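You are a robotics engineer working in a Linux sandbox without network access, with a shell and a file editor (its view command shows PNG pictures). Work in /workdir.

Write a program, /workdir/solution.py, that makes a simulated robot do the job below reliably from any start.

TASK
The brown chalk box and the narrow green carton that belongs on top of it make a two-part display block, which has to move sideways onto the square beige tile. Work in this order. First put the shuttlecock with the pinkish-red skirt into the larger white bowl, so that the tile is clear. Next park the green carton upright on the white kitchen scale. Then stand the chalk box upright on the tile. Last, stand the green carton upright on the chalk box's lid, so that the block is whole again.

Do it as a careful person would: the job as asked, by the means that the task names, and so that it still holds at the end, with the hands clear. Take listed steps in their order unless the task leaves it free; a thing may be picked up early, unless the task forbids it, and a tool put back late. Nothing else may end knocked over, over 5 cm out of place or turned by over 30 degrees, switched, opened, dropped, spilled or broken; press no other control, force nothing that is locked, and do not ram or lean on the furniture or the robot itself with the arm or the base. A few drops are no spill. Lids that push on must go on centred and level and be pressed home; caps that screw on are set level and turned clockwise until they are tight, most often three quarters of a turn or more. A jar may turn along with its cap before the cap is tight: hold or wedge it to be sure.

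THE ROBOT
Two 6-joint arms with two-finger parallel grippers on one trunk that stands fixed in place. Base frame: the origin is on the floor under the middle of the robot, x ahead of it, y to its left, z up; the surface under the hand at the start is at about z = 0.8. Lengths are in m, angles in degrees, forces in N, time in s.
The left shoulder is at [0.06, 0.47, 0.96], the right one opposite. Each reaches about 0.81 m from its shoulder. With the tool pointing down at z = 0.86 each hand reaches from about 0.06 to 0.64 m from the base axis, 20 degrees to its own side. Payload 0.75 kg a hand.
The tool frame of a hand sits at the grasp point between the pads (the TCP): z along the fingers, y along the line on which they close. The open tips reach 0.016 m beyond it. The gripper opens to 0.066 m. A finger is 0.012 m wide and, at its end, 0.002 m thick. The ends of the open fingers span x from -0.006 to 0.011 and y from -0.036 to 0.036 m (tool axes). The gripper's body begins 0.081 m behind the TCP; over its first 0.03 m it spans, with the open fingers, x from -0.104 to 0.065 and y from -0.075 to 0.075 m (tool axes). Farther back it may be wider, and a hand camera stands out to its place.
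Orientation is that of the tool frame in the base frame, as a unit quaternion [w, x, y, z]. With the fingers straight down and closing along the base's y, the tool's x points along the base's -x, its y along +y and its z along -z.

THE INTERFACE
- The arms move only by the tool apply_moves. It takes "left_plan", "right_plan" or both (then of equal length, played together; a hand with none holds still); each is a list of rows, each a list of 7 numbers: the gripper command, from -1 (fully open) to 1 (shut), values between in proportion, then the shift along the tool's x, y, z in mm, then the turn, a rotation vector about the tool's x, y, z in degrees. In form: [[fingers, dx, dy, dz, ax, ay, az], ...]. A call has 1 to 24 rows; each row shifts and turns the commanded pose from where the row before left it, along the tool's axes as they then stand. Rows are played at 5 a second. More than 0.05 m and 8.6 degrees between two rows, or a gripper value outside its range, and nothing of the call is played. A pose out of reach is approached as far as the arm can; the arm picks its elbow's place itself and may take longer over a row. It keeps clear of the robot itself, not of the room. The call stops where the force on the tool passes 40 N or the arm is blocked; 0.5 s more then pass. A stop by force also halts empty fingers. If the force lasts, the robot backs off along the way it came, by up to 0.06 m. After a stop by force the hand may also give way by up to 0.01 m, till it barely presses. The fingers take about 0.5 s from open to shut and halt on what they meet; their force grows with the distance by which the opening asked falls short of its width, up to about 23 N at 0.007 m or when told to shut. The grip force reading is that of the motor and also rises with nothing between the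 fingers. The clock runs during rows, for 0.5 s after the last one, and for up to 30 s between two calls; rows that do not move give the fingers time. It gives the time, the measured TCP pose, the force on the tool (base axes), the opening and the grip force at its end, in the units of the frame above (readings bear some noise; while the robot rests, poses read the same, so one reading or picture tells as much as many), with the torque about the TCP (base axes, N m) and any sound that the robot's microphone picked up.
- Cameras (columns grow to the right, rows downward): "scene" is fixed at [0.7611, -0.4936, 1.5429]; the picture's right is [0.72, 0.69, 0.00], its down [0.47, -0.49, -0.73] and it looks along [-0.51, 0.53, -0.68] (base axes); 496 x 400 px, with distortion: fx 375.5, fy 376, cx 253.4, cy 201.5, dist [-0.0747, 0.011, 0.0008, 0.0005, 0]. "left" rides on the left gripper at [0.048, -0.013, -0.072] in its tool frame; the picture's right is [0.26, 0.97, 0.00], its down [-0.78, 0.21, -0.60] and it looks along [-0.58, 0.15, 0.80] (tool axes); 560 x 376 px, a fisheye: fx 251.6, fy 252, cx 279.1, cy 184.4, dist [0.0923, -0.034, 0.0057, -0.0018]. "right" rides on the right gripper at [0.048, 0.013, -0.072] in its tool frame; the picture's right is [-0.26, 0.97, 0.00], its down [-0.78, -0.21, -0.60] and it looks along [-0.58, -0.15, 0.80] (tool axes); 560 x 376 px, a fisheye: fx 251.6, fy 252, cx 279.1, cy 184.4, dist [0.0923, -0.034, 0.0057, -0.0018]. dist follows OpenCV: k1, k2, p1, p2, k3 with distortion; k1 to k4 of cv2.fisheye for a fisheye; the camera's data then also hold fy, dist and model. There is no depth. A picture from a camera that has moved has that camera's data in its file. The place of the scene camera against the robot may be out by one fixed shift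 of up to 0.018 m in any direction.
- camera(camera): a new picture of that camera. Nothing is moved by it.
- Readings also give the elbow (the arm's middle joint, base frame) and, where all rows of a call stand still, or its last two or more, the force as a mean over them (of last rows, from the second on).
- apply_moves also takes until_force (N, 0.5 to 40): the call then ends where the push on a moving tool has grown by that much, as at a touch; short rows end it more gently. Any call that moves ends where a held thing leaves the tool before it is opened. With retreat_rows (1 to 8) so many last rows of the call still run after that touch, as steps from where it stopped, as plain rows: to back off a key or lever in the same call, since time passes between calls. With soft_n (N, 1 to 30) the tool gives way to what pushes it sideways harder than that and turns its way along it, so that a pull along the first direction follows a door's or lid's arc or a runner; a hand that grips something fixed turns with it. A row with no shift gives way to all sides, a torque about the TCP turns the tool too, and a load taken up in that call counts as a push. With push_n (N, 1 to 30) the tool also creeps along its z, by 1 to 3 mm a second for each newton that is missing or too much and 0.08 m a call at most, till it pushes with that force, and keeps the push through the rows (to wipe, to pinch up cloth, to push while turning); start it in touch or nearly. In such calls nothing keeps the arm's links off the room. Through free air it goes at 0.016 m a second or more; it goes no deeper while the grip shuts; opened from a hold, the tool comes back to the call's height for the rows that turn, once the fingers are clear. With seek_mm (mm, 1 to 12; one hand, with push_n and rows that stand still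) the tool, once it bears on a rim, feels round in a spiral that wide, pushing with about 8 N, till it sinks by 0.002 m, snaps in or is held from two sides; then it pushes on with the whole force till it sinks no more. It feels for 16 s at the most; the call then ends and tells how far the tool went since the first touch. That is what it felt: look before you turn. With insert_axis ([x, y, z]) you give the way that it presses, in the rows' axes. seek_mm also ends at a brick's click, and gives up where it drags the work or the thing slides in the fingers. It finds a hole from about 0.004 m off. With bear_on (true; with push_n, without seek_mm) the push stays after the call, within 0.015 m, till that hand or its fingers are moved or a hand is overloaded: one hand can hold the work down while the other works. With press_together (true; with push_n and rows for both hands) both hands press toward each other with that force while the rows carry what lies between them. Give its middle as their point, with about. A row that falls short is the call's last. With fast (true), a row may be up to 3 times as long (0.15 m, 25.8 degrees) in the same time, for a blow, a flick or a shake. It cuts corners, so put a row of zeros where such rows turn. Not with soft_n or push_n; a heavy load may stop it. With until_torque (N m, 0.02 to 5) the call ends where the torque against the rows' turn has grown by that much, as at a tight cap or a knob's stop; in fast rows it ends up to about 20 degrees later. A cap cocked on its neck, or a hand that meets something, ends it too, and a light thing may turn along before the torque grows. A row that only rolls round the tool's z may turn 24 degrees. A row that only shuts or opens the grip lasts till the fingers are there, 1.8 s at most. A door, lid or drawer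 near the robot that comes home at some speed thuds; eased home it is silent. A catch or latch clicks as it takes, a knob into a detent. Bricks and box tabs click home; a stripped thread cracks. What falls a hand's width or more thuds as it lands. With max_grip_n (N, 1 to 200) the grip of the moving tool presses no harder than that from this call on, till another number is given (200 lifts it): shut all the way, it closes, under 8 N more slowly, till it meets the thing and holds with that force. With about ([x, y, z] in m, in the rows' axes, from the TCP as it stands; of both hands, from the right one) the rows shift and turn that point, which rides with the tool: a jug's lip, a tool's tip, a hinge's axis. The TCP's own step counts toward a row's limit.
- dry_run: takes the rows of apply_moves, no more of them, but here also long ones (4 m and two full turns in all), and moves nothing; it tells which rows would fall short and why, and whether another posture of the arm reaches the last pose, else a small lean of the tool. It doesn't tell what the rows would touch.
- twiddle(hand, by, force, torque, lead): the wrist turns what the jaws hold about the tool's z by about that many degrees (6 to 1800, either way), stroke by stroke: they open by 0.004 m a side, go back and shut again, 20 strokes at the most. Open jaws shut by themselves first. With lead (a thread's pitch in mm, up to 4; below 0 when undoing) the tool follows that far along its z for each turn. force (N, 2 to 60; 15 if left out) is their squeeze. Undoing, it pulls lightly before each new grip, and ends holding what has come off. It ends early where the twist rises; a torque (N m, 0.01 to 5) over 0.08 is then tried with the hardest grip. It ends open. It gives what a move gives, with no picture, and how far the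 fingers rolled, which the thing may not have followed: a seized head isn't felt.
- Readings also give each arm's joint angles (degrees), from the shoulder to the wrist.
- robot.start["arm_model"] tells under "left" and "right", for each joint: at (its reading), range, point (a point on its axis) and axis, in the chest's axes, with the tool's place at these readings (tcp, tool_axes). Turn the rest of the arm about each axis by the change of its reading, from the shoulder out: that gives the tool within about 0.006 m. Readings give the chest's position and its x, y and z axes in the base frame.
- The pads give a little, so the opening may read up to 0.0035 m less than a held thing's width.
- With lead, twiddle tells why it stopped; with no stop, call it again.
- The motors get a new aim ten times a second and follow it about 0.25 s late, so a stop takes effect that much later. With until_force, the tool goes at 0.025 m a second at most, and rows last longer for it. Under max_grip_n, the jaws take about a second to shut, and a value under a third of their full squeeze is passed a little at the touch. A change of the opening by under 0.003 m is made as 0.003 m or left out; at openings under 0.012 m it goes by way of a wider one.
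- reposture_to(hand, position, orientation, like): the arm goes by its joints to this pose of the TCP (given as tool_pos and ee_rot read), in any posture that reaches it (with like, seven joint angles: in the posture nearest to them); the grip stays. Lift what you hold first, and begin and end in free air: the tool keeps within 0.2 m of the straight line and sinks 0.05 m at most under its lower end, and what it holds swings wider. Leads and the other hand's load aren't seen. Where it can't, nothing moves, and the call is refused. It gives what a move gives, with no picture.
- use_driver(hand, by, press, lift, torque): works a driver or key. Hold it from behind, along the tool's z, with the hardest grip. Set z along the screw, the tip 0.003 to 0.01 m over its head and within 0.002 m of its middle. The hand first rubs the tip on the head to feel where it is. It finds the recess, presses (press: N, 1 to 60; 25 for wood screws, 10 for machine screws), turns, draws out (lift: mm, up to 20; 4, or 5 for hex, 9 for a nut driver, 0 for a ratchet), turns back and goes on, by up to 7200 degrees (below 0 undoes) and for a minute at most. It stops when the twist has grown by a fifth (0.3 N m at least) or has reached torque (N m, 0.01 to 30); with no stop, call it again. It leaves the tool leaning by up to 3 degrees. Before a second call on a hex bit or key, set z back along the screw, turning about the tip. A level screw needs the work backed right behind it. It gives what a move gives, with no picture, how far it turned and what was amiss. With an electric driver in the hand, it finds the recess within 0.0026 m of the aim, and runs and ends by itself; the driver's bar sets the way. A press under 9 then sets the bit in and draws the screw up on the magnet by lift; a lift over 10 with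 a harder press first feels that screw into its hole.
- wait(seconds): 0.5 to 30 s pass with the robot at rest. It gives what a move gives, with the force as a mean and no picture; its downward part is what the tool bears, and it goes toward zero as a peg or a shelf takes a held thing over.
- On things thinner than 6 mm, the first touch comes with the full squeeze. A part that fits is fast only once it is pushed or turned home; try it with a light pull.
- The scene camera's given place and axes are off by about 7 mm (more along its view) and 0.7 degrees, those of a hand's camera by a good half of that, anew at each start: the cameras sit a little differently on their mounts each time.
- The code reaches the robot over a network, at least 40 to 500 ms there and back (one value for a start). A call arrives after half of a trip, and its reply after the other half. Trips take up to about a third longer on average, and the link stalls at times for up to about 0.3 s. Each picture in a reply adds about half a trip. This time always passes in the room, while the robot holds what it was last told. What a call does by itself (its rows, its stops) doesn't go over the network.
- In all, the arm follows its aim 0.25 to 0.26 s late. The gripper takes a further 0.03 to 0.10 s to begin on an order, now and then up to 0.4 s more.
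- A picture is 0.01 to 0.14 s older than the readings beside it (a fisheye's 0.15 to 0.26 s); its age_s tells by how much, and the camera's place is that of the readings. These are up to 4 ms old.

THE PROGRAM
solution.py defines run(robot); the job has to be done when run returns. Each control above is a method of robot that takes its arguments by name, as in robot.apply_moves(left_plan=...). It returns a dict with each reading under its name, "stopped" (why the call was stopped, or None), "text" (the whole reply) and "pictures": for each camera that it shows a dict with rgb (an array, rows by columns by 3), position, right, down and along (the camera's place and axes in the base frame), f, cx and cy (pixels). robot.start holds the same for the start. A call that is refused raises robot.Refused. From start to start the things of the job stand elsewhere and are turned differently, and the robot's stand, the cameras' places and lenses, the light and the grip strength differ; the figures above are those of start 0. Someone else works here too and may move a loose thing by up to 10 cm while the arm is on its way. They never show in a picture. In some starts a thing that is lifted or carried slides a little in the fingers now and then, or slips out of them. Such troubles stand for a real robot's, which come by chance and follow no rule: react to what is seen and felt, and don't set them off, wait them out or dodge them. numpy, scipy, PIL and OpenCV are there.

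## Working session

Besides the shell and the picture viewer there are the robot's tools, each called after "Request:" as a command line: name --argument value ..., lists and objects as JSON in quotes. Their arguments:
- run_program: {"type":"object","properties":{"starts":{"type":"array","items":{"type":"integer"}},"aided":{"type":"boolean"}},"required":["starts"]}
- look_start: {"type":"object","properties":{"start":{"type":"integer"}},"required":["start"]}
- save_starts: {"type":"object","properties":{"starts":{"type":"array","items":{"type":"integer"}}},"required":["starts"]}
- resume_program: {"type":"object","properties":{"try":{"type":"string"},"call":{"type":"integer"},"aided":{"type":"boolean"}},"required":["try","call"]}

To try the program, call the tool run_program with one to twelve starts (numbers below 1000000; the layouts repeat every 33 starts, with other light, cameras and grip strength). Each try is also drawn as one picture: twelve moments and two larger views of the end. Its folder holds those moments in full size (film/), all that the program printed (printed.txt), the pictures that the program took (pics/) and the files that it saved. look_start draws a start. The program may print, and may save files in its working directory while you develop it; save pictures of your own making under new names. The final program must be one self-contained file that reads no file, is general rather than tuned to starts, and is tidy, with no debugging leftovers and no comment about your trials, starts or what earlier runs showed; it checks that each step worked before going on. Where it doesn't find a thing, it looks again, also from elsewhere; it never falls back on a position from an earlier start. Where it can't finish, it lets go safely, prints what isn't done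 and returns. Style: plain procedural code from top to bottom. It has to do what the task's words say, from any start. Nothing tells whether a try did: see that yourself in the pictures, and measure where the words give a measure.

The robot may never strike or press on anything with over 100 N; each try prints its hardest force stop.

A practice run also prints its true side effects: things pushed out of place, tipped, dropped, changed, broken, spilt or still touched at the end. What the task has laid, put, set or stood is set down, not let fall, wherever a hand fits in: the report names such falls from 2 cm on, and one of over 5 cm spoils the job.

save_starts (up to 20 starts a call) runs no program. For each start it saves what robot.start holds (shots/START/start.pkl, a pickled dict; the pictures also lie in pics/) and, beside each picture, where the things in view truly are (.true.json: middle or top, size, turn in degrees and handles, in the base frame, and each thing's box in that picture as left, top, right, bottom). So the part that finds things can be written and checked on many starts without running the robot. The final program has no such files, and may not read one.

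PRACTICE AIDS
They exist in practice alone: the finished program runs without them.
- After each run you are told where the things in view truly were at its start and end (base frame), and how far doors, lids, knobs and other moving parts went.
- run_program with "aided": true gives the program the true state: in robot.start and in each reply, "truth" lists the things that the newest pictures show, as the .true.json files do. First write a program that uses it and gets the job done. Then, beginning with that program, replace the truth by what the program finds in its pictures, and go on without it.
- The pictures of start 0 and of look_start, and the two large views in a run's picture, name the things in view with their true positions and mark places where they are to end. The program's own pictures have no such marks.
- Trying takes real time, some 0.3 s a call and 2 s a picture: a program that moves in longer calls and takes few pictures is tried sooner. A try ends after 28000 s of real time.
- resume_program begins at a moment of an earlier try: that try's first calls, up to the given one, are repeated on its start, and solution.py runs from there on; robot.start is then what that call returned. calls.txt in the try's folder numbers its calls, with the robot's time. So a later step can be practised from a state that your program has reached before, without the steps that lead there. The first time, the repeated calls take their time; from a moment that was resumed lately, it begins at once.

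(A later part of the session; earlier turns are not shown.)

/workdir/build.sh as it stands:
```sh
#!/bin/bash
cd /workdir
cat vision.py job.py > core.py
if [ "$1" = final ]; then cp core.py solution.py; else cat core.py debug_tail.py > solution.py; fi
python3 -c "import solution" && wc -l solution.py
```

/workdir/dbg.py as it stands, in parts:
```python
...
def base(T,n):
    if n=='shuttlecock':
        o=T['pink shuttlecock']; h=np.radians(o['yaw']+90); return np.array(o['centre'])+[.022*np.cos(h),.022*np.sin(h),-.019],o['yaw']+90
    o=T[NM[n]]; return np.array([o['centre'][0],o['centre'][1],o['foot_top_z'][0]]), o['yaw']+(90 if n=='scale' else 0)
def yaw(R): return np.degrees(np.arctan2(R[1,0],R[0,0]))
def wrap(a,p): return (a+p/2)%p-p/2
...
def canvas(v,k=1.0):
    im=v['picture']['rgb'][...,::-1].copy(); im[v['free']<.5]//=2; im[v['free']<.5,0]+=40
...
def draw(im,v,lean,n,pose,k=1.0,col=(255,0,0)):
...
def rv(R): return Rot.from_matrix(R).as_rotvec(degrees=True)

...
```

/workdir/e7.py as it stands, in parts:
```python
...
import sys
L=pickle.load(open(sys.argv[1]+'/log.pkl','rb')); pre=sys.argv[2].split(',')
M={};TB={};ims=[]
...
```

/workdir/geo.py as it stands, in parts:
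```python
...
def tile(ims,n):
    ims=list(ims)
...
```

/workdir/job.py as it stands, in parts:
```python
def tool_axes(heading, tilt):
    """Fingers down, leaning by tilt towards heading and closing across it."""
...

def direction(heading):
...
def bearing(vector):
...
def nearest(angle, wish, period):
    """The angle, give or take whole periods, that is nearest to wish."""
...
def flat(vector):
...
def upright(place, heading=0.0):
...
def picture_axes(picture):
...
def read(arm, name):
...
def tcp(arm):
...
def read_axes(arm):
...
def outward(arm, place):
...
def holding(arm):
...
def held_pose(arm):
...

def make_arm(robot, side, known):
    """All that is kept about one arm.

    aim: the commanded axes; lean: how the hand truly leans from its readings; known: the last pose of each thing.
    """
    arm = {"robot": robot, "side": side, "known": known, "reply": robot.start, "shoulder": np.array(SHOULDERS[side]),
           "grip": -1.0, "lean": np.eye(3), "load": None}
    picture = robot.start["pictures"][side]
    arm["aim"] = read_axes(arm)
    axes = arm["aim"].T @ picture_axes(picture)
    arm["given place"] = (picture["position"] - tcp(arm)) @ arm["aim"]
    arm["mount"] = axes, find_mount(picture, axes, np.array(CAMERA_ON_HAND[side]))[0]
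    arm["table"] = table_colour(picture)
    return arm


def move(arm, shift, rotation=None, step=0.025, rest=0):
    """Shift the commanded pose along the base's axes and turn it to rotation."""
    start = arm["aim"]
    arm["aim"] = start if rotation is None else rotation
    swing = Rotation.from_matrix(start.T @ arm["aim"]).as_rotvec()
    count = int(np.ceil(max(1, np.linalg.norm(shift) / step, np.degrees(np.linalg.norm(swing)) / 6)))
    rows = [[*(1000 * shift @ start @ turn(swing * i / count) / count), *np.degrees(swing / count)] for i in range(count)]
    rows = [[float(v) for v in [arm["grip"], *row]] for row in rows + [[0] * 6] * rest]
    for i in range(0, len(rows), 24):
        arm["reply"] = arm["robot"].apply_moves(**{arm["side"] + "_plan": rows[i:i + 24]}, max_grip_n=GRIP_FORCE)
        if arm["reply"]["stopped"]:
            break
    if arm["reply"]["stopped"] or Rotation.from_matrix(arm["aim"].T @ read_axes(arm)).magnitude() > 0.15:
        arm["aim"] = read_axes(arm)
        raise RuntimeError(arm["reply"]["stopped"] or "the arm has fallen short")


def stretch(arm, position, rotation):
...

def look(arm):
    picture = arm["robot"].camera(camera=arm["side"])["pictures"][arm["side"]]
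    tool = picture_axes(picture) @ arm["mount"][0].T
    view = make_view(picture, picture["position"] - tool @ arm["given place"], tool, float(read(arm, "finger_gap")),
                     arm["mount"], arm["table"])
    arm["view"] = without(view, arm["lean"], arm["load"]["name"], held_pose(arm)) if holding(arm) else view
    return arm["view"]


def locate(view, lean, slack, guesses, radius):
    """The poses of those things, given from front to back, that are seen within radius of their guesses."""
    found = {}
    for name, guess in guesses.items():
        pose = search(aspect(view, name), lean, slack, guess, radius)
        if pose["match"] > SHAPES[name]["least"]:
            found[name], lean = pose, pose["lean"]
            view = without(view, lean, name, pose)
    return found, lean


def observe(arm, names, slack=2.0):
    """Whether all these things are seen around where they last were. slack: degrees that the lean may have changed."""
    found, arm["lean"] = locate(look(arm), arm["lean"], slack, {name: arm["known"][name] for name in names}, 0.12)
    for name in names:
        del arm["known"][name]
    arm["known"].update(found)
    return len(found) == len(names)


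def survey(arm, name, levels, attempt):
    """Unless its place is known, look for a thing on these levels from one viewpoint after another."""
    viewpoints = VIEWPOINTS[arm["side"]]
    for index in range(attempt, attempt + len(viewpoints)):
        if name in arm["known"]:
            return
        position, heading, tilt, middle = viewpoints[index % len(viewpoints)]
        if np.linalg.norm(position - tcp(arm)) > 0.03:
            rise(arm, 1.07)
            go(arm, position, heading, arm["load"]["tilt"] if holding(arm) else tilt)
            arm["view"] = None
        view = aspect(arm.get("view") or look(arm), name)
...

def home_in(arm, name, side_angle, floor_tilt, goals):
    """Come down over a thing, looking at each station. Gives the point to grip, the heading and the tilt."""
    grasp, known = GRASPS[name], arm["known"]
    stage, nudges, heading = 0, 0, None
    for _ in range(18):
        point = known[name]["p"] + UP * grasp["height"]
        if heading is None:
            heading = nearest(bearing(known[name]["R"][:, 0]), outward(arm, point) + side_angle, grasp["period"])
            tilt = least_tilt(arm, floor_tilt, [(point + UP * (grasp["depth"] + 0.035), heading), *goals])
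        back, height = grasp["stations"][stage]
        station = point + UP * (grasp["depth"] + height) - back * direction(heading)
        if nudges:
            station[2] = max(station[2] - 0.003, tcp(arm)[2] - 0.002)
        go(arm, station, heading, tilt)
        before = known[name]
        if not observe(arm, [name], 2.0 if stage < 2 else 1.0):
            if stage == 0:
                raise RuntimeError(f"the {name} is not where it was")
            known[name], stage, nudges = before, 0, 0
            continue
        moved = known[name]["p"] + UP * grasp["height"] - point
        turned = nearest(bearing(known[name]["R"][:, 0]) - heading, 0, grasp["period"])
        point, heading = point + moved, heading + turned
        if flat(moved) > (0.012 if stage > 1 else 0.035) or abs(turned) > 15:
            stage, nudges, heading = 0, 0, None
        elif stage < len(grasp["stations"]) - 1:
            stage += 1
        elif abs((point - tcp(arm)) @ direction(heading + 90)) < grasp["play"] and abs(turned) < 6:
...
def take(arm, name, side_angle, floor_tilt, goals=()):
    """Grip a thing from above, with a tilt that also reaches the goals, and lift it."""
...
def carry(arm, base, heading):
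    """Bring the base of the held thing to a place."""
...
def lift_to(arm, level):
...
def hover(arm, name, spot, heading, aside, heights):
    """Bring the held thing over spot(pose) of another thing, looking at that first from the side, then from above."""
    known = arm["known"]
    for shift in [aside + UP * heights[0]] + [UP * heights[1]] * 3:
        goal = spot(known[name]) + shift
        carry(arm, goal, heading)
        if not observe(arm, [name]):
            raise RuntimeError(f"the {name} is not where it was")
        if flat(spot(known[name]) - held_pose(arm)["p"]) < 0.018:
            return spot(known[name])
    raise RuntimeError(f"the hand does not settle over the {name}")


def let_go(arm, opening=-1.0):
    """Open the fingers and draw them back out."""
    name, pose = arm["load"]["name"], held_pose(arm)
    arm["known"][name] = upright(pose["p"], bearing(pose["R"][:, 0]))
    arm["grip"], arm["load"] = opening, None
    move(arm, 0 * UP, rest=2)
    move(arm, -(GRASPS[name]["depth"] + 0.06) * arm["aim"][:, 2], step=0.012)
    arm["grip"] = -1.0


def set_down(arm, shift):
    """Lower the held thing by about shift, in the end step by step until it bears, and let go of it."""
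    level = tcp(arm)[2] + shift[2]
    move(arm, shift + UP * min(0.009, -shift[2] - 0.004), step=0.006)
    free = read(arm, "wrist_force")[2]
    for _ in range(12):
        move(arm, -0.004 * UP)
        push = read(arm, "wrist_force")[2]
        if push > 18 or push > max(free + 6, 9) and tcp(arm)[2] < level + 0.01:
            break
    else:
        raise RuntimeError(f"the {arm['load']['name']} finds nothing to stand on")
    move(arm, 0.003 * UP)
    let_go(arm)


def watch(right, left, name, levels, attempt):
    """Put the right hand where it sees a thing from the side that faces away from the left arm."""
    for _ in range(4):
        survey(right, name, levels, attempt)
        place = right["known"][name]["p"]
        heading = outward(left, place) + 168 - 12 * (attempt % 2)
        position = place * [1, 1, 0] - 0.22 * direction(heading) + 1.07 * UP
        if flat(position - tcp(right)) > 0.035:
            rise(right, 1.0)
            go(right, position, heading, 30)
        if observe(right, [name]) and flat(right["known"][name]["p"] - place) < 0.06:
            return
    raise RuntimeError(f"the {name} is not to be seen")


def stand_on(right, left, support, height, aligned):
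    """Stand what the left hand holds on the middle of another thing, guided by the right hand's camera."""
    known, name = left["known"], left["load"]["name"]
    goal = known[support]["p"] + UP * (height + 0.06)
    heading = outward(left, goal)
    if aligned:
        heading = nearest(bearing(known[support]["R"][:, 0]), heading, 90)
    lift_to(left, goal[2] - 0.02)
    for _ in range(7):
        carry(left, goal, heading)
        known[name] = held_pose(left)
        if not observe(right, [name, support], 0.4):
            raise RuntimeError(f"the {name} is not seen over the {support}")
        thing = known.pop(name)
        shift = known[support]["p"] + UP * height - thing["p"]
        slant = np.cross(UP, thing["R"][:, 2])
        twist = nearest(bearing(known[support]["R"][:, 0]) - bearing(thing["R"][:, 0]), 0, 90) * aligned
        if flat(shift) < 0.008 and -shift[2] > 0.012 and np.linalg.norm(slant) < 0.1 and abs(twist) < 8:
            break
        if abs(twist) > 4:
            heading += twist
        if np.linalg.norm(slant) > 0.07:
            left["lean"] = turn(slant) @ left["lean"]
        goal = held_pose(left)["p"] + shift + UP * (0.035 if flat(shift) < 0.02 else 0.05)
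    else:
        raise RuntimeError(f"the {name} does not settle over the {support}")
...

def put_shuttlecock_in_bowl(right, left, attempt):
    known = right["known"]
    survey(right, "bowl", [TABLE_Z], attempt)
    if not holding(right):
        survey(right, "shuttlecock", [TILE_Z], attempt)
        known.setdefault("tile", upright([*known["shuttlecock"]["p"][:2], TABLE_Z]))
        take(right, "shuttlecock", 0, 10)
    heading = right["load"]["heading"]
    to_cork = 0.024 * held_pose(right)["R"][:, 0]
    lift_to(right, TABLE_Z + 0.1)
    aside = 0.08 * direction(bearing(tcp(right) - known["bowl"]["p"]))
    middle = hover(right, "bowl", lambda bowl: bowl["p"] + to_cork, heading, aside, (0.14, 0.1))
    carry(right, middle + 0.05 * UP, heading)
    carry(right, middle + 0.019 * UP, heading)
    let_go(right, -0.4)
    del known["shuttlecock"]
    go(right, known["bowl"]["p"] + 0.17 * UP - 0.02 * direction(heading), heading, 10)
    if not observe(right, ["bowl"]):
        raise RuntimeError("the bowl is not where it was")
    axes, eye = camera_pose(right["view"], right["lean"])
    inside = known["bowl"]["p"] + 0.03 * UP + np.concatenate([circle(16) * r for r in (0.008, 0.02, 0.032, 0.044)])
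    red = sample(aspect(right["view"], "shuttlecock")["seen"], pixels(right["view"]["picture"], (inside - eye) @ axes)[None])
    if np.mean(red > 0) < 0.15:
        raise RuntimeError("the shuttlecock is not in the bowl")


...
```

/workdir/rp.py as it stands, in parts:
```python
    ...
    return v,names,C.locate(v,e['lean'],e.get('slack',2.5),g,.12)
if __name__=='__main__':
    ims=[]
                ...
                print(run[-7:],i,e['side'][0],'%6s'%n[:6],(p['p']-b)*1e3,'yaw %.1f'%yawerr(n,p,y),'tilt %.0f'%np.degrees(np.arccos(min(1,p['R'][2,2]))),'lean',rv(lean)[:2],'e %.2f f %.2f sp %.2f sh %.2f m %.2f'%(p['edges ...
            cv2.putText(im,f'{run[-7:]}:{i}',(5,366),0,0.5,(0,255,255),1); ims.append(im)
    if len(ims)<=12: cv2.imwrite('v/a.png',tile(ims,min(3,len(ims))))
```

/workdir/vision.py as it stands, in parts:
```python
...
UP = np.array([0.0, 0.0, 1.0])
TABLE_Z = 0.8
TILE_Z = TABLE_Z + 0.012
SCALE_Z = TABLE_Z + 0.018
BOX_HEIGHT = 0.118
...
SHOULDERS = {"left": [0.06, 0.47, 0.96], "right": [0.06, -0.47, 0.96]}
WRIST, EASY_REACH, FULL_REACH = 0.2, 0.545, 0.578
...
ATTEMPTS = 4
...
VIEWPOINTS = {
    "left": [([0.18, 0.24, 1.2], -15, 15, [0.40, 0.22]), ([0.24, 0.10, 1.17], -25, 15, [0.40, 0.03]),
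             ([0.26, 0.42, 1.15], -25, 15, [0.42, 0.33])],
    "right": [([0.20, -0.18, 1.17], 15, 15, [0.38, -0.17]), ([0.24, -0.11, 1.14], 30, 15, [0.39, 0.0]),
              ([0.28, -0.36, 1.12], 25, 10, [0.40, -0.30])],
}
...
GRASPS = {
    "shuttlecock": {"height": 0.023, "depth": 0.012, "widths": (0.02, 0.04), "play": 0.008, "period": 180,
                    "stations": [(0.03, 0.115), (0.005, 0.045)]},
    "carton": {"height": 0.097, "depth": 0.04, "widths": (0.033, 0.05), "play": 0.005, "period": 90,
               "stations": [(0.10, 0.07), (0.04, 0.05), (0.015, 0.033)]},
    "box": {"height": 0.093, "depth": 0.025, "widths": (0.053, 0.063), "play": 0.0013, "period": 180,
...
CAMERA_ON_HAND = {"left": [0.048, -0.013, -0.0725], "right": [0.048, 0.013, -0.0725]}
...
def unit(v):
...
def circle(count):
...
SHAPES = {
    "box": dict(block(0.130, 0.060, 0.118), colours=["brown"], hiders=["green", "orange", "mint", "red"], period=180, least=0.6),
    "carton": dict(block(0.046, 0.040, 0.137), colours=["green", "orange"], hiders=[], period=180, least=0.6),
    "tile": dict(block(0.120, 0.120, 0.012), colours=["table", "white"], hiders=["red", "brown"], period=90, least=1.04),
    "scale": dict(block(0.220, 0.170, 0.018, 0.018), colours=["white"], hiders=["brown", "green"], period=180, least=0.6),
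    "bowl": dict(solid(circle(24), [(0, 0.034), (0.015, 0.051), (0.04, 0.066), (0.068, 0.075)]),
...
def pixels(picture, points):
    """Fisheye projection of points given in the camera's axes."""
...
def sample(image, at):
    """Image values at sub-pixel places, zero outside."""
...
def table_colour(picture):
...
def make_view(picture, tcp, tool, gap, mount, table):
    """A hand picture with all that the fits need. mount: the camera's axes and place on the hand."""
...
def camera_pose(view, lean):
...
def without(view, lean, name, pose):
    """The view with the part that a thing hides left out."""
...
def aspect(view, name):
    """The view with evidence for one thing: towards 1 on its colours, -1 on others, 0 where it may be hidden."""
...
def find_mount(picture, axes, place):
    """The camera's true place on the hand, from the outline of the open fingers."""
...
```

```bash
cd /workdir && python3 - <<'E'
s=open('job.py').read()
def rep(a,b,new):
    global s
    i=s.index(a); j=s.index(b,i) if b else len(s)
    s=s[:i]+new+s[j:]
rep('def make_arm','def move(','''def make_arm(robot, side, known, lost):
    """All that is kept about one arm.

    aim: the commanded axes; lean: how the hand truly leans from its readings.
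    Both arms share known, the last pose of each thing, and lost, the things that have to be searched for.
    """
    arm = {"robot": robot, "side": side, "known": known, "lost": lost, "reply": robot.start,
           "shoulder": np.array(SHOULDERS[side]), "grip": -1.0, "lean": np.eye(3), "load": None}
    picture = robot.start["pictures"][side]
    arm["aim"] = read_axes(arm)
    axes = arm["aim"].T @ picture_axes(picture)
    arm["given place"] = (picture["position"] - tcp(arm)) @ arm["aim"]
    arm["mount"] = axes, find_mount(picture, axes, np.array(CAMERA_ON_HAND[side]))[0]
    arm["table"] = table_colour(picture)
    return arm


''')
rep('def go(','def look(','''def within_reach(arm, position, rotation):
    position = np.array(position, float)
    while stretch(arm, position, rotation) > FULL_REACH and flat(position - arm["shoulder"]) > 0.2:
        position -= 0.002 * direction(outward(arm, position))
    return position


def go(arm, position, heading, tilt, step=0.025):
    """Move to a pose, or as near to it as the arm reaches, allowing for the hand's lean."""
    rotation = arm["lean"].T @ tool_axes(heading, tilt)
    position = within_reach(arm, position, rotation)
    now = nearest(bearing(arm["aim"][:, 1]) - 90, outward(arm, tcp(arm)), 360)
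    then = nearest(heading, outward(arm, position), 360)
    if abs(then - now) > 130:
        move(arm, (position - tcp(arm)) / 2, tool_axes((now + then) / 2, tilt), step)
    move(arm, position - tcp(arm), rotation, step, rest=1)
    if np.linalg.norm(position - tcp(arm)) > 0.03:
        move(arm, position - tcp(arm), rest=1)


def rise(arm, height):
    """Go up until the tool is at least at this height."""
    for _ in range(3):
        if tcp(arm)[2] < height:
            move(arm, within_reach(arm, [*tcp(arm)[:2], height + 0.012], arm["aim"]) - tcp(arm), step=0.015)


def withdraw(arm):
    """Go up and back towards the shoulder, out of the other arm's way."""
    rise(arm, max(1.1, tcp(arm)[2] + 0.02))
    spare = flat(tcp(arm) - arm["shoulder"]) - 0.36
    if spare > 0.02:
        move(arm, -spare * direction(outward(arm, tcp(arm))), step=0.02)


''')
rep('def look(','def home_in(','''def look(arm):
    picture = arm["robot"].camera(camera=arm["side"])["pictures"][arm["side"]]
    tool = picture_axes(picture) @ arm["mount"][0].T
    view = make_view(picture, picture["position"] - tool @ arm["given place"], tool, float(read(arm, "finger_gap")),
                     arm["mount"], arm["table"])
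    return without(view, arm["lean"], arm["load"]["name"], held_pose(arm)) if holding(arm) else view


def find(arm, view, name, guess, radius, slack):
    """The pose of a thing that is seen within radius of a guess, or None. slack: degrees that the lean may change."""
    pose = search(aspect(view, name), arm["lean"], slack, guess, radius)
    return pose if pose["match"] > SHAPES[name]["least"] else None


def remember(arm, name, pose):
    arm["known"][name], arm["lean"] = pose, pose["lean"]
    arm["lost"].discard(name)


def observe(arm, name, slack=2.0, view=None):
    """Whether a thing is seen around where it last was."""
    pose = find(arm, view or look(arm), name, arm["known"][name], 0.12, slack)
    arm["lost"].add(name)
    if pose:
        remember(arm, name, pose)
    return pose is not None


def survey(arm, name, levels, attempt):
    """If a thing is lost, look for it on these levels from one viewpoint after another."""
    viewpoints = VIEWPOINTS[arm["side"]]
    for index in range(attempt, attempt + len(viewpoints)):
        if name not in arm["lost"]:
            return
        position, heading, tilt, middle = viewpoints[index % len(viewpoints)]
        if np.linalg.norm(position - tcp(arm)) > 0.03:
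            rise(arm, 1.07)
            go(arm, position, heading, arm["load"]["tilt"] if holding(arm) else tilt)
        view = look(arm)
        fits = [pose for z in levels if (pose := find(arm, view, name, upright([*middle, z]), 0.24, 2.5))]
        if fits:
            remember(arm, name, max(fits, key=lambda pose: pose["match"]))
    if name in arm["lost"]:
        raise RuntimeError(f"the {name} is not to be seen")


''')
s=s.replace('''        before = known[name]
        if not observe(arm, [name], 2.0 if stage < 2 else 1.0):
            if stage == 0:
                raise RuntimeError(f"the {name} is not where it was")
            known[name], stage, nudges = before, 0, 0
''','''        if not observe(arm, name, 2.0 if stage < 2 else 1.0):
            if stage == 0:
                raise RuntimeError(f"the {name} is not where it was")
            stage, nudges = 0, 0
''')
s=s.replace('''    del arm["known"][name]
    rise(arm, tcp(arm)[2] + 0.04)''','''    arm["lost"].add(name)
    rise(arm, tcp(arm)[2] + 0.04)''')
s=s.replace("if not observe(arm, [name]):","if not observe(arm, name):")
rep('def let_go(','def set_down(','''def let_go(arm, opening=-1.0):
    """Open the fingers and draw them back out: from the box level, lest they lift its lid."""
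    name, pose = arm["load"]["name"], held_pose(arm)
    remember(arm, name, dict(upright(pose["p"], bearing(pose["R"][:, 0])), lean=arm["lean"]))
    arm["grip"], arm["load"] = opening, None
    move(arm, 0 * UP, rest=2)
    back = -arm["aim"][:, 2]
    move(arm, 0.1 * unit(back * [1, 1, 0]) if name == "box" else (GRASPS[name]["depth"] + 0.06) * back, step=0.012)
    arm["grip"] = -1.0


''')
rep('def watch(',None,'''def watch(right, left, name, levels, attempt):
    """Put the right hand where it sees a thing from the side that faces away from the left arm."""
    for _ in range(4):
        survey(right, name, levels, attempt)
        place = right["known"][name]["p"]
        heading = outward(left, place) + 168 - 12 * (attempt % 2)
        position = place * [1, 1, 0] - 0.22 * direction(heading) + 1.07 * UP
        if flat(position - tcp(right)) > 0.035:
            rise(right, 1.0)
            go(right, position, heading, 30)
        if observe(right, name) and flat(right["known"][name]["p"] - place) < 0.06:
            return
    raise RuntimeError(f"the {name} is not to be seen")


def stand_on(right, left, support, height):
    """Stand what the left hand holds on the middle of another thing, guided by the right hand's camera.

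    The thing waits short of the support, where it hides none of it, and then goes over it.
    """
    known, name = left["known"], left["load"]["name"]
    offset, over, doubted = 0 * UP, False, False
    lift_to(left, known[support]["p"][2] + height + 0.04)
    for _ in range(9):
        before = known[support]["p"]
        goal = before + UP * height - offset
        heading = outward(left, goal)
        short = 0.11 * direction(heading)
        if support == "box":
            heading += np.clip(nearest(bearing(known[support]["R"][:, 0]) - heading, 0, 90), -20, 20)
        carry(left, goal + 0.04 * UP if over else goal + 0.06 * UP - short, heading)
        view, held = look(right), held_pose(left)
        thing = find(right, view, name, dict(held, p=held["p"] + offset, z=held["z"] + offset[2]), 0.03 if over else 0.06, 0.3)
        if not thing:
            raise RuntimeError(f"the {name} is not seen in the hand")
        offset = thing["p"] - held["p"]
        seen = observe(right, support, 0.3, without(view, right["lean"], name, thing))
        if not seen and not over:
            raise RuntimeError(f"the {support} is not where it was")
        if flat(known[support]["p"] - before) > 0.06:
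            raise RuntimeError(f"the {support} has been moved")
        shift = known[support]["p"] + UP * height - thing["p"]
        if over and (seen or doubted) and flat(shift) < 0.01:
            break
        over, doubted = seen or doubted, doubted or not seen
    else:
        raise RuntimeError(f"the {name} does not settle over the {support}")
    set_down(left, shift)
    left["lost"].discard(support)
    withdraw(left)
    known[name] = upright(known[support]["p"] + UP * height, bearing(thing["R"][:, 0]))
    if not observe(right, name, 0.3) or flat(known[name]["p"] - known[support]["p"]) > 0.02:
        raise RuntimeError(f"the {name} does not stand on the {support}")


def put_shuttlecock_in_bowl(right, left, attempt):
    known = right["known"]
    survey(right, "bowl", [TABLE_Z], attempt)
    if not holding(right):
        survey(right, "shuttlecock", [TILE_Z], attempt)
        survey(right, "tile", [TABLE_Z], attempt) if False else None
        known.setdefault("tile", upright([*known["shuttlecock"]["p"][:2], TABLE_Z]))
        right["lost"].discard("tile")
        take(right, "shuttlecock", 0, 10)
    heading = right["load"]["heading"]
    to_cork = 0.024 * held_pose(right)["R"][:, 0]
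    lift_to(right, TABLE_Z + 0.1)
    aside = 0.08 * direction(bearing(tcp(right) - known["bowl"]["p"]))
    middle = hover(right, "bowl", lambda bowl: bowl["p"] + to_cork, heading, aside, (0.14, 0.1))
    carry(right, middle + 0.05 * UP, heading)
    carry(right, middle + 0.019 * UP, heading)
    let_go(right, -0.4)
    right["lost"].add("shuttlecock")
    go(right, known["bowl"]["p"] + 0.17 * UP - 0.02 * direction(heading), heading, 10)
    view = look(right)
    if not observe(right, "bowl", view=view):
        raise RuntimeError("the bowl is not where it was")
    axes, eye = camera_pose(view, right["lean"])
    inside = known["bowl"]["p"] + 0.03 * UP + np.concatenate([circle(16) * r for r in (0.008, 0.02, 0.032, 0.044)])
    if np.mean(sample(aspect(view, "shuttlecock")["seen"], pixels(view["picture"], (inside - eye) @ axes)) > 0) < 0.15:
        raise RuntimeError("the shuttlecock is not in the bowl")


def pan(scale):
    """The middle of the scale's pan, which lies beyond its display."""
    return scale["p"] + 0.018 * scale["R"][:, 0] * np.sign(scale["R"][0, 0]) + UP * (SCALE_Z - TABLE_Z)


def park_carton_on_scale(right, left, attempt):
    known = left["known"]
    survey(left, "scale", [TABLE_Z], attempt)
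    if not holding(left):
        if attempt == 0:
            survey(left, "box", [TABLE_Z], attempt)
            known["carton"] = upright([*known["box"]["p"][:2], TABLE_Z + BOX_HEIGHT], bearing(known["box"]["R"][:, 0]))
            left["lost"].discard("carton")
        survey(left, "carton", [TABLE_Z + BOX_HEIGHT, SCALE_Z, TABLE_Z], attempt)
        take(left, "carton", 0, 22)
    heading, tilt = outward(left, pan(known["scale"])) - 45, left["load"]["tilt"]
    aside = -0.08 * direction(heading)
    lift_to(left, TABLE_Z + BOX_HEIGHT + 0.03)
    carry(left, pan(known["scale"]) + aside + UP * (held_pose(left)["p"][2] - SCALE_Z), heading)
    middle = hover(left, "scale", pan, heading, aside, (0.07, 0.04))
    left["long side"] = nearest(bearing(held_pose(left)["R"][:, 0]) - outward(left, middle), 0, 180)
    set_down(left, middle - held_pose(left)["p"])
    go(left, middle - 0.09 * direction(heading) + 0.2 * UP, heading, tilt)
    view = look(left)
    if not (observe(left, "carton", view=view)
            and observe(left, "scale", view=without(view, left["lean"], "carton", known["carton"]))
            and flat(known["carton"]["p"] - pan(known["scale"])) < 0.035):
        raise RuntimeError("the carton does not stand on the scale")


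def stand_box_on_tile(right, left, attempt):
    known = left["known"]
    if attempt == 0:
        watch(right, left, "tile", [TABLE_Z], attempt)
    if not holding(left):
        survey(left, "box", [TABLE_Z, TILE_Z], attempt)
        rise(left, 1.01)
        goal = known["tile"]["p"] + UP * 0.16
        take(left, "box", 0, 22, [(goal, outward(left, goal))])
    if attempt > 0:
        withdraw(left)
        watch(right, left, "tile", [TABLE_Z], attempt)
    stand_on(right, left, "tile", TILE_Z - TABLE_Z)


def stand_carton_on_box(right, left, attempt):
    known = left["known"]
    watch(right, left, "box", [TILE_Z], attempt)
    if not holding(left):
        survey(left, "carton", [SCALE_Z, TILE_Z + BOX_HEIGHT, TABLE_Z], attempt)
        rise(left, max(1.01, known["carton"]["p"][2] + 0.17))
        goal = known["box"]["p"] + UP * (BOX_HEIGHT + 0.14)
        take(left, "carton", left["long side"], 26, [(goal, outward(left, goal))])
    stand_on(right, left, "box", BOX_HEIGHT)


def back_off(arm):
    """After a mishap: open empty fingers and draw back."""
    if not holding(arm):
        arm["grip"], arm["load"] = -1.0, None
        move(arm, 0 * UP)
    withdraw(arm)


def put_back(arm):
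    """Set down what is still held where it was taken."""
    if holding(arm):
        place = arm["load"]["from"]
        carry(arm, np.array([*place[:2], max(held_pose(arm)["p"][2], place[2] + 0.04)]), arm["load"]["heading"])
        set_down(arm, place - held_pose(arm)["p"])
        withdraw(arm)


def tried(robot, action, *arguments):
    try:
        action(*arguments)
    except (RuntimeError, robot.Refused) as trouble:
        print(f"{action.__name__.replace('_', ' ')}: {trouble}")
        return False
    return True


def run(robot):
    known, lost = {}, set(SHAPES)
    right, left = (make_arm(robot, side, known, lost) for side in ("right", "left"))
    tried(robot, go, left, *VIEWPOINTS["left"][0][:3])
    steps = [put_shuttlecock_in_bowl, park_carton_on_scale, stand_box_on_tile, stand_carton_on_box]
    for index, step in enumerate(steps):
        arm = left if index else right
        for attempt in range(ATTEMPTS):
            if tried(robot, step, right, left, attempt):
                break
            tried(robot, back_off, arm)
        else:
            tried(robot, put_back, arm)
            print("Not done:", ", ".join(step.__name__.replace("_", " ") for step in steps[index:]))
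            return
    print("Done.")
''')
s=s.replace('        survey(right, "tile", [TABLE_Z], attempt) if False else None\n','')
open('job.py','w').write(s)
E
cat > debug_tail.py <<'E'


# ---- DEBUG (not part of the final program) ----
import pickle as _pickle, copy as _copy, traceback as _tb, builtins as _b
np.set_printoptions(precision=1, suppress=True, linewidth=200)
_LOG, _T, _CTX, _LINES = [], {}, {"step": ""}, []
_NM = {"box": "chalk box", "carton": "gel carton", "tile": "swatch tile", "scale": "kitchen scale", "bowl": "mixing bowl", "shuttlecock": "pink shuttlecock"}
def _p(*a): _LINES.append(" ".join(str(x) for x in a))
def print(*a):
    _p("!!", *a); _b.print("#%d" % _CTX["n"], " ".join(str(x) for x in a)[:110])
def _i(v): return "[" + " ".join("%d" % round(x) for x in v) + "]"
def _note(r):
    for t in r.get("truth") or []:
        if "centre" in t and "yaw" in t:
            old = _T.get(t["name"])
            if old is not None and t["name"] in _NM.values() and np.linalg.norm(np.subtract(old["centre"], t["centre"])) > 0.0025:
                _CTX["true"] = _CTX.get("true", "") + " {%s %s %.0f/%d}" % (t["name"].split()[-1][:6], _i(np.array(t["centre"]) * 1e3), t["yaw"], t["tilt"])
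                if np.linalg.norm(np.subtract(old["centre"], t["centre"])) > 0.015 and _CTX.get("load") != t["name"]: print("JUMP", t["name"], old["centre"], old["yaw"], "->", t["centre"], t["yaw"], "tilt", t["tilt"])
            _T[t["name"]] = t
def _base(n):
    o = _T.get(_NM[n])
    if o is None: return None
    if n == "shuttlecock":
        return np.array(o["centre"]) + 0.022 * direction(o["yaw"] + 103) - 0.019 * UP, o["yaw"] + 103
    return np.array([*o["centre"][:2], o["foot_top_z"][0]]), o["yaw"] + (90 if n == "scale" else 0)
def _show(n, pose):
    b = _base(n)
    err = "" if b is None else "err %s %.0f" % (_i((pose["p"] - b[0]) * 1e3), nearest(bearing(pose["R"][:, 0]) - b[1], 0, SHAPES[n]["period"]))
    return "%s %s %.0f/%.0f e%.2f f%.2f sh%.2f m%.2f %s" % (n, _i(pose["p"] * 1e3), bearing(pose["R"][:, 0]), np.degrees(np.arccos(min(1, pose["R"][2, 2]))), pose["edges"], pose["fill"], pose["shown"], pose["match"], err)
_move, _look, _find, _search, _run = move, look, find, search, run
def move(arm, shift, *a, **k):
    _CTX["load"] = arm["load"] and _NM[arm["load"]["name"]]
    try: _move(arm, shift, *a, **k)
    finally:
        _p(" mv", arm["side"][0], "#%d" % _CTX["n"], _i(shift * 1e3), "->", _i(read(arm, "tool_pos") * 1e3), "F", _i(read(arm, "wrist_force")), "g%.1f" % (1e3 * read(arm, "finger_gap")), "J", _i(read(arm, "joint angles")[3:]), _CTX.pop("true", ""))
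def look(arm):
    v = _look(arm)
    _CTX["look"] = {"side": arm["side"], "n": _CTX["n"], "picture": v["picture"], "tcp": v["tcp"], "tool": v["axes"] @ arm["mount"][0].T, "gap": float(read(arm, "finger_gap")), "mount": arm["mount"], "table": arm["table"], "T": dict(_T)}
    return v
def search(*a, **k):
    _CTX["pose"] = _search(*a, **k)
    return _CTX["pose"]
def find(arm, view, name, guess, radius, slack):
    lean = arm["lean"]
    pose = _find(arm, view, name, guess, radius, slack)
    _LOG.append(dict(_CTX["look"], name=name, guess=guess, radius=radius, slack=slack, lean=lean, pose=_CTX["pose"], ok=pose is not None, free=np.packbits(view["free"] > 0.5)))
    _p("FIND", len(_LOG) - 1, arm["side"][0], "r%.2f" % radius, "lean", Rotation.from_matrix(_CTX["pose"]["lean"]).as_rotvec(degrees=True)[:2], _show(name, _CTX["pose"]), "" if pose else "REJECTED")
    return pose
class _Proxy:
    def __init__(self, robot): self._r = robot; self.start = robot.start; self.Refused = robot.Refused; _CTX["n"] = 0; _note(robot.start)
    def __getattr__(self, name):
        def call(**k):
            r = getattr(self._r, name)(**k); _CTX["n"] += 1; _note(r)
            extra = [l for l in r.get("text", "").split("\n") if l and not l.startswith(("t:", "left_", "right_", "chest", "truth", "left joints allow", "right joints allow", "stops so far"))]
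            if extra and name != "camera": _p("   TEXT", " | ".join(extra)[:200])
            return r
        return call
def run(robot):
    try: _run(_Proxy(robot))
    finally:
        _pickle.dump(_LOG, open("log.pkl", "wb")); open("log.txt", "w").write("\n".join(_LINES) + "\n")
E
cat > vl.py <<'E'
"""vl.py cols scale run:idx,idx ... : draw logged fits (env RE=1: replay with the present code; BOX=x0,y0,x1,y1 crops)"""
from dbg import *
import sys, os, glob, core as C
def rundir(run): return glob.glob(f'/workdir/runs/*{run}')[0] if '_' in run else sorted(glob.glob(f'/workdir/runs/*_start{run}'))[-1]
_cache={}
def load(run):
    if run not in _cache: _cache.clear(); _cache[run]=pickle.load(open(rundir(run)+'/log.pkl','rb'))
    return _cache[run]
def view(e):
    v=C.make_view(e['picture'],e['tcp'],e['tool'],e['gap'],e['mount'],e['table'])
    v['free']=np.unpackbits(e['free'])[:v['free'].size].reshape(v['free'].shape).astype(np.float32); return v
def replay(e,v=None): return C.search(C.aspect(v or view(e),e['name']),e['lean'],e['slack'],e['guess'],e['radius'])
def line(e,p):
    n=e['name']; s='%s %6s'%(e['side'][0],n[:6])
    try:
        b,y=base(e['T'],n); y+=13*(n=='shuttlecock'); s+=' err %s %.0f'%(((p['p']-b)*1e3).round().astype(int),wrap(yaw(p['R'])-y,C.SHAPES[n]['period']))
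    except KeyError: s+=' at %s'%(p['p']*1e3).round()
    return s+' lean %s e%.2f f%.2f sh%.2f m%.2f'%(rv(p['lean'])[:2],p['edges'],p['fill'],p['shown'],p['match'])
if __name__=='__main__':
    ims=[]; cols=int(sys.argv[1]); k=float(sys.argv[2])
    for spec in sys.argv[3:]:
        run,idx=spec.split(':'); L=load(run)
        for i in idx.split(','):
            e=L[int(i)]; v=view(e); im=canvas(v,k); p=replay(e,v) if os.environ.get('RE') else e['pose']
            print(run,i,line(e,p)); draw(im,v,p['lean'],e['name'],p,k)
            if os.environ.get('BOX'):
                x0,y0,x1,y1=[int(int(a)*k) for a in os.environ['BOX'].split(',')]; im=im[y0:y1,x0:x1].copy()
            cv2.putText(im,f'{run[-7:]}:{i}',(5,im.shape[0]-8),0,0.5,(0,255,255),1); ims.append(im)
    cv2.imwrite('v/a.png',tile(ims,cols))
E
cat > lg.sh <<'E'
#!/bin/bash
# lg.sh start from-pattern count  (latest run of that start, or NNN_startS)
case $1 in *_*) d=runs/$1;; *) d=$(ls -d runs/*_start$1 | tail -1);; esac
sed -n "/$2/,\$p" $d/log.txt | cut -c1-200 | head -${3:-40}
E
./build.sh
```

```text
898 solution.py
```

Request:
run_program --starts '[0,1,3,4]' --aided true

```text
start 0: the program ran to its end; ended at 195 s after 125 calls; force stops 0; side effects: none; picture: runs/007_start0/film.png
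truly, at the start (base frame, m): pink shuttlecock middle [0.311, -0.112, 0.831], turned -84.0 degrees; mixing bowl middle [0.335, -0.283, 0.834], turned 71.0 degrees; gel carton middle [0.33, 0.121, 0.986], turned -145.0 degrees; kitchen scale pan top [0.368, 0.3, 0.818], turned -90.0 degrees; chalk box middle [0.33, 0.121, 0.858], turned -145.0 degrees; swatch tile middle [0.35, -0.08, 0.806], turned -90.0 degrees; chalk box lid middle [0.33, 0.121, 0.918], turned to -0.0 degrees (shut 0.0, open 170.0); gel carton lid middle [0.33, 0.121, 1.055], turned to -0.0 degrees (shut 0.0, open 170.0); kitchen scale tare button middle [0.264, 0.245, 0.819], slid to -0.0 (shut 0.0, open 0.002); kitchen scale middle [0.35, 0.3, 0.809], turned -90.0 degrees
truly, at the end (base frame, m): pink shuttlecock middle [0.339, -0.279, 0.838], turned -133.0 degrees; mixing bowl middle [0.335, -0.283, 0.834], turned 71.0 degrees; gel carton middle [0.348, -0.081, 0.998], turned 114.0 degrees; kitchen scale pan top [0.368, 0.3, 0.818], turned -90.0 degrees; chalk box middle [0.346, -0.077, 0.87], turned 116.0 degrees; swatch tile middle [0.35, -0.077, 0.806], turned -90.0 degrees; chalk box lid middle [0.347, -0.077, 0.93], turned to -0.0 degrees (shut 0.0, open 170.0); gel carton lid middle [0.348, -0.081, 1.067], turned to -0.0 degrees (shut 0.0, open 170.0); kitchen scale middle [0.35, 0.3, 0.809], turned -90.0 degrees; lid middle [0.305, -0.62, 0.848], turned -90.0 degrees; aloe gel jar middle [0.305, -0.62, 0.825], turned -90.0 degrees; face mask sachet middle [0.712, -0.115, 0.804]; face mask sachet middle [0.748, -0.19, 0.807]
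truly, parts that move: chalk box lid turns from 0 (shut) to 170 (open) degrees: -0 at the start, -0 to 0.1 on the way, -0 at the end; gel carton lid turns from 0 (shut) to 170 (open) degrees: -0 at the start, -0 to -0 on the way, -0 at the end; kitchen scale tare button slides from 0 (shut) to 2 (open) mm: -0 at the start, -0 to -0 on the way, -0 at the end; after sun lotion pump bottle pump slides from 0 (shut) to 13 (open) mm: -0 at the start, -0 to -0 on the way, -0 at the end
#16 put shuttlecock in bowl: the bowl is not where it was
#125 Done.

start 1: the program ran to its end; ended at 210 s after 144 calls; force stops 0; side effects: none; picture: runs/007_start1/film.png
truly, at the start (base frame, m): pink shuttlecock middle [0.311, -0.112, 0.831], turned -84.0 degrees; mixing bowl middle [0.326, -0.369, 0.834], turned -43.0 degrees; gel carton middle [0.424, 0.099, 0.986], turned -10.0 degrees; kitchen scale pan top [0.368, 0.3, 0.818], turned -90.0 degrees; chalk box middle [0.424, 0.099, 0.858], turned -10.0 degrees; swatch tile middle [0.35, -0.08, 0.806], turned -90.0 degrees; chalk box lid middle [0.424, 0.099, 0.918], turned to -0.0 degrees (shut 0.0, open 170.0); gel carton lid middle [0.424, 0.098, 1.055], turned to -0.0 degrees (shut 0.0, open 170.0); kitchen scale tare button middle [0.264, 0.245, 0.819], slid to -0.0 (shut 0.0, open 0.002); kitchen scale middle [0.35, 0.3, 0.809], turned -90.0 degrees
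truly, at the end (base frame, m): pink shuttlecock middle [0.332, -0.367, 0.838], turned -94.0 degrees; mixing bowl middle [0.326, -0.369, 0.834], turned -43.0 degrees; gel carton middle [0.343, -0.083, 0.998], turned -69.0 degrees; kitchen scale pan top [0.368, 0.3, 0.818], turned -90.0 degrees; chalk box middle [0.346, -0.079, 0.87], turned -63.0 degrees; swatch tile middle [0.35, -0.08, 0.806], turned -90.0 degrees; chalk box lid middle [0.346, -0.079, 0.93], turned to -0.0 degrees (shut 0.0, open 170.0); gel carton lid middle [0.342, -0.084, 1.067], turned to -0.0 degrees (shut 0.0, open 170.0); kitchen scale tare button middle [0.264, 0.245, 0.819], slid to -0.0 (shut 0.0, open 0.002); blue shuttlecock middle [0.655, -0.418, 0.821], turned 25.0 degrees; kitchen scale middle [0.35, 0.3, 0.809], turned -90.0 degrees; face mask sachet middle [0.748, -0.19, 0.807]; face mask sachet middle [0.712, -0.115, 0.804]; face mask sachet middle [0.75, -0.19, 0.802]; lid middle [0.305, -0.62, 0.848], turned -90.0 degrees; aloe gel jar middle [0.305, -0.62, 0.825], turned -90.0 degrees
truly, parts that move: chalk box lid turns from 0 (shut) to 170 (open) degrees: -0 at the start, -0 to -0 on the way, -0 at the end; gel carton lid turns from 0 (shut) to 170 (open) degrees: -0 at the start, -0 to -0 on the way, -0 at the end; kitchen scale tare button slides from 0 (shut) to 2 (open) mm: -0 at the start, -0 to -0 on the way, -0 at the end
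#60 stand box on tile: the box is not where it was
#74 stand box on tile: a finger has met the top of the box
#144 Done.

start 3: the program ran to its end; ended at 140 s after 90 calls; force stops 0; side effects: none; picture: runs/007_start3/film.png
truly, at the start (base frame, m): pink shuttlecock middle [0.311, -0.062, 0.831], turned -84.0 degrees; mixing bowl middle [0.363, -0.219, 0.834], turned -7.0 degrees; gel carton middle [0.327, 0.165, 0.986], turned -12.0 degrees; kitchen scale pan top [0.368, 0.35, 0.818], turned -90.0 degrees; chalk box middle [0.327, 0.165, 0.858], turned -12.0 degrees; swatch tile middle [0.35, -0.03, 0.806], turned -90.0 degrees; chalk box lid middle [0.327, 0.165, 0.918], turned to -0.0 degrees (shut 0.0, open 170.0); gel carton lid middle [0.327, 0.165, 1.055], turned to -0.0 degrees (shut 0.0, open 170.0); kitchen scale tare button middle [0.264, 0.295, 0.819], slid to -0.0 (shut 0.0, open 0.002); kitchen scale middle [0.35, 0.35, 0.809], turned -90.0 degrees
truly, at the end (base frame, m): pink shuttlecock middle [0.366, -0.216, 0.838], turned -131.0 degrees; mixing bowl middle [0.363, -0.219, 0.834], turned -7.0 degrees; gel carton middle [0.376, 0.345, 0.886], turned -67.0 degrees; kitchen scale pan top [0.368, 0.35, 0.818], turned -90.0 degrees; chalk box middle [0.327, 0.165, 0.858], turned -12.0 degrees; swatch tile middle [0.35, -0.03, 0.806], turned -90.0 degrees; chalk box lid middle [0.327, 0.164, 0.918], turned to -0.0 degrees (shut 0.0, open 170.0); gel carton lid middle [0.376, 0.345, 0.955], turned to -0.0 degrees (shut 0.0, open 170.0); kitchen scale tare button middle [0.264, 0.295, 0.819], slid to -0.0 (shut 0.0, open 0.002); kitchen scale middle [0.35, 0.35, 0.809], turned -90.0 degrees; blue shuttlecock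 middle [0.655, -0.368, 0.821], turned 25.0 degrees
truly, parts that move: chalk box lid turns from 0 (shut) to 170 (open) degrees: -0 at the start, -0 to -0 on the way, -0 at the end; gel carton lid turns from 0 (shut) to 170 (open) degrees: -0 at the start, -0 to -0 on the way, -0 at the end; kitchen scale tare button slides from 0 (shut) to 2 (open) mm: -0 at the start, -0 to -0 on the way, -0 at the end
#18 put shuttlecock in bowl: the bowl is not where it was
#67 stand box on tile: the box is not where it was
#75 stand box on tile: the box is not where it was
#81 stand box on tile: the box is not where it was
#87 stand box on tile: the box is not where it was
#90 Not done: stand box on tile, stand carton on box

start 4: the program ran to its end; ended at 170 s after 119 calls; force stops 0; side effects: none; picture: runs/007_start4/film.png
truly, at the start (base frame, m): pink shuttlecock middle [0.311, -0.062, 0.831], turned -84.0 degrees; mixing bowl middle [0.341, -0.275, 0.834], turned 89.0 degrees; gel carton middle [0.361, 0.113, 0.986], turned -168.0 degrees; kitchen scale pan top [0.368, 0.35, 0.818], turned -90.0 degrees; chalk box middle [0.361, 0.113, 0.858], turned -168.0 degrees; swatch tile middle [0.35, -0.03, 0.806], turned -90.0 degrees; chalk box lid middle [0.361, 0.113, 0.918], turned to -0.0 degrees (shut 0.0, open 170.0); gel carton lid middle [0.361, 0.113, 1.055], turned to -0.0 degrees (shut 0.0, open 170.0); kitchen scale tare button middle [0.264, 0.295, 0.819], slid to -0.0 (shut 0.0, open 0.002); kitchen scale middle [0.35, 0.35, 0.809], turned -90.0 degrees
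truly, at the end (base frame, m): pink shuttlecock middle [0.345, -0.273, 0.838], turned -106.0 degrees; mixing bowl middle [0.341, -0.275, 0.834], turned 89.0 degrees; gel carton middle [0.359, -0.044, 0.998], turned 121.0 degrees; kitchen scale pan top [0.368, 0.35, 0.818], turned -90.0 degrees; chalk box middle [0.357, -0.039, 0.87], turned 118.0 degrees; swatch tile middle [0.35, -0.03, 0.806], turned -90.0 degrees; chalk box lid middle [0.358, -0.039, 0.93], turned to -0.0 degrees (shut 0.0, open 170.0); gel carton lid middle [0.36, -0.044, 1.067], turned to -0.0 degrees (shut 0.0, open 170.0); kitchen scale tare button middle [0.264, 0.295, 0.819], slid to -0.0 (shut 0.0, open 0.002); blue shuttlecock middle [0.655, -0.368, 0.821], turned 25.0 degrees; kitchen scale middle [0.35, 0.35, 0.809], turned -90.0 degrees; lid middle [0.305, -0.57, 0.848], turned -90.0 degrees; aloe gel jar middle [0.305, -0.57, 0.825], turned -90.0 degrees; face mask sachet middle [0.748, -0.14, 0.807]; face mask sachet middle [0.712, -0.065, 0.804]
truly, parts that move: chalk box lid turns from 0 (shut) to 170 (open) degrees: -0 at the start, -0 to -0 on the way, -0 at the end; gel carton lid turns from 0 (shut) to 170 (open) degrees: -0 at the start, -0 to -0 on the way, -0 at the end; kitchen scale tare button slides from 0 (shut) to 2 (open) mm: -0 at the start, -0 to -0 on the way, -0 at the end
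#119 Done.
```

```bash
cd /workdir; for s in 0 1 3 4; do echo == $s; grep -h "REJECTED" runs/007_start$s/log.txt | cut -c1-150; done; ./lg.sh 1 "#6[1-9] " 24
```

```text
== 0
FIND 4 r r0.12 lean [1.3 2. ] bowl [331 -286 801] 3/0 e0.97 f0.64 sh0.15 m0.53 err [-4 -3 1] 0 REJECTED
FIND 5 r r0.24 lean [ 4.5 -0.2] bowl [316 288 800] 10/0 e0.48 f0.30 sh1.00 m0.60 err [-19 571 0] 0 REJECTED
== 1
FIND 19 l r0.12 lean [-0.2 -3.8] box [429 110 799] 172/0 e0.67 f-0.35 sh0.76 m0.53 err [5 11 -1] 2 REJECTED
== 3
FIND 5 r r0.12 lean [2.5 0.8] bowl [363 -224 799] 28/0 e1.00 f0.91 sh0.15 m0.60 err [0 -5 -1] 0 REJECTED
FIND 6 r r0.24 lean [4.5 5.4] bowl [574 27 801] -28/0 e0.64 f-0.03 sh0.12 m0.22 err [211 246 1] -0 REJECTED
FIND 21 l r0.12 lean [1.2 1.5] box [306 170 789] 170/0 e0.51 f-0.11 sh0.84 m0.46 err [-21 5 -11] 2 REJECTED
FIND 25 l r0.12 lean [ 1.1 -2.7] box [320 168 796] 168/0 e0.61 f-0.10 sh0.98 m0.57 err [-7 3 -4] 0 REJECTED
FIND 28 l r0.12 lean [ 0.6 -2.3] box [320 167 796] 168/0 e0.59 f-0.20 sh0.94 m0.51 err [-7 2 -4] -0 REJECTED
FIND 31 l r0.12 lean [ 0.9 -2.9] box [321 167 796] 167/0 e0.58 f-0.03 sh0.98 m0.57 err [-6 2 -4] -1 REJECTED
== 4
 mv l #61 [0 0 0] -> [364 112 1017] F [-6 13 -5] g66.0 J [98 -22 51 46] 
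 mv l #62 [0 0 95] -> [366 109 1102] F [-2 5 -9] g66.0 J [82 -18 68 39] 
 mv l #63 [-73 86 0] -> [295 192 1108] F [8 -11 4] g66.0 J [104 -20 67 42] 
 mv l #64 [-55 -92 62] -> [236 106 1175] F [-5 17 -15] g66.0 J [64 -10 99 42] 
FIND 20 l r0.24 lean [-0.9 -3.2] box [423 105 799] -10/0 e0.71 f-0.06 sh1.00 m0.69 err [-1 6 -1] -0 
FIND 21 l r0.24 lean [-0.8 -3.3] box [422 106 802] -10/0 e0.71 f-0.06 sh1.00 m0.69 err [-2 7 2] -0 
 mv l #66 [99 15 -163] -> [334 116 1018] F [2 -3 6] g66.0 J [97 -25 61 60] 
FIND 22 l r0.12 lean [-0.4 -3.1] box [428 111 797] 172/0 e0.82 f0.05 sh0.93 m0.84 err [4 12 -3] 2 
 mv l #68 [94 -6 -34] -> [428 113 978] F [-6 6 0] g66.0 J [87 -23 56 53] 
FIND 23 l r0.12 lean [-0.  -2.9] box [427 106 798] 172/0 e0.71 f-0.12 sh0.60 m0.66 err [3 7 -2] 2 
 mv l #70 [-1 -8 -15] -> [430 106 968] F [-1 3 5] g66.0 J [87 -24 55 55] 
FIND 24 l r0.12 lean [ 0.  -3.1] box [426 108 797] 172/0 e0.88 f0.08 sh0.61 m0.92 err [2 9 -3] 2 
 mv l #72 [-4 2 -24] -> [427 107 944] F [3 -2 6] g66.0 J [90 -26 50 58] 
FIND 25 l r0.12 lean [-0.6 -3.2] box [429 108 796] 173/0 e0.86 f0.25 sh0.74 m0.96 err [5 9 -4] 3 
 mv l #74 [2 1 -25] -> [428 106 934] F [0 -3 23] g66.0 J [92 -28 47 60] 
!! stand box on tile: a finger has met the top of the box
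 mv l #75 [0 0 0] -> [428 105 934] F [0 -2 20] g66.0 J [92 -28 47 60] 
 mv l #76 [0 0 178] -> [427 106 1074] F [-3 3 -9] g66.0 J [68 -20 75 46] 
 mv l #77 [0 0 38] -> [425 109 1128] F [-13 16 -12] g66.0 J [58 -19 83 43] 
 mv l #78 [-109 108 0] -> [322 213 1124] F [8 -11 7] g66.0 J [95 -21 77 49] 
 mv l #79 [18 -94 -114] -> [333 128 1015] F [-6 14 -3] g66.0 J [98 -26 63 63] 
FIND 26 l r0.12 lean [-0.4 -3.1] box [429 110 796] 172/0 e0.70 f0.14 sh0.95 m0.76 err [4 12 -4] 2 
 mv l #81 [97 -18 -30] -> [430 106 984] F [-11 14 -3] g66.0 J [84 -23 58 53] 
FIND 27 l r0.12 lean [-0.2 -3.5] box [428 106 797] 172/0 e0.88 f0.05 sh0.58 m0.89 err [3 8 -3] 2 
```

```bash
cd /workdir && python3 vl.py 3 0.8 1:19,25 3:21,25 0:4,5
```

```text
1 19 l    box err [ 5 11 -1] 2 lean [-0.2 -3.8] e0.67 f-0.35 sh0.76 m0.53
1 25 l    box err [ 5  9 -4] 3 lean [-0.6 -3.2] e0.86 f0.25 sh0.74 m0.96
3 21 l    box err [-21   5 -11] 2 lean [1.2 1.5] e0.51 f-0.11 sh0.84 m0.46
3 25 l    box err [-7  3 -4] 0 lean [ 1.1 -2.7] e0.61 f-0.10 sh0.98 m0.57
0 4 r   bowl err [-4 -3  1] 0 lean [1.3 2. ] e0.97 f0.64 sh0.15 m0.53
0 5 r   bowl err [-19 571   0] 0 lean [ 4.5 -0.2] e0.48 f0.30 sh1.00 m0.60
```

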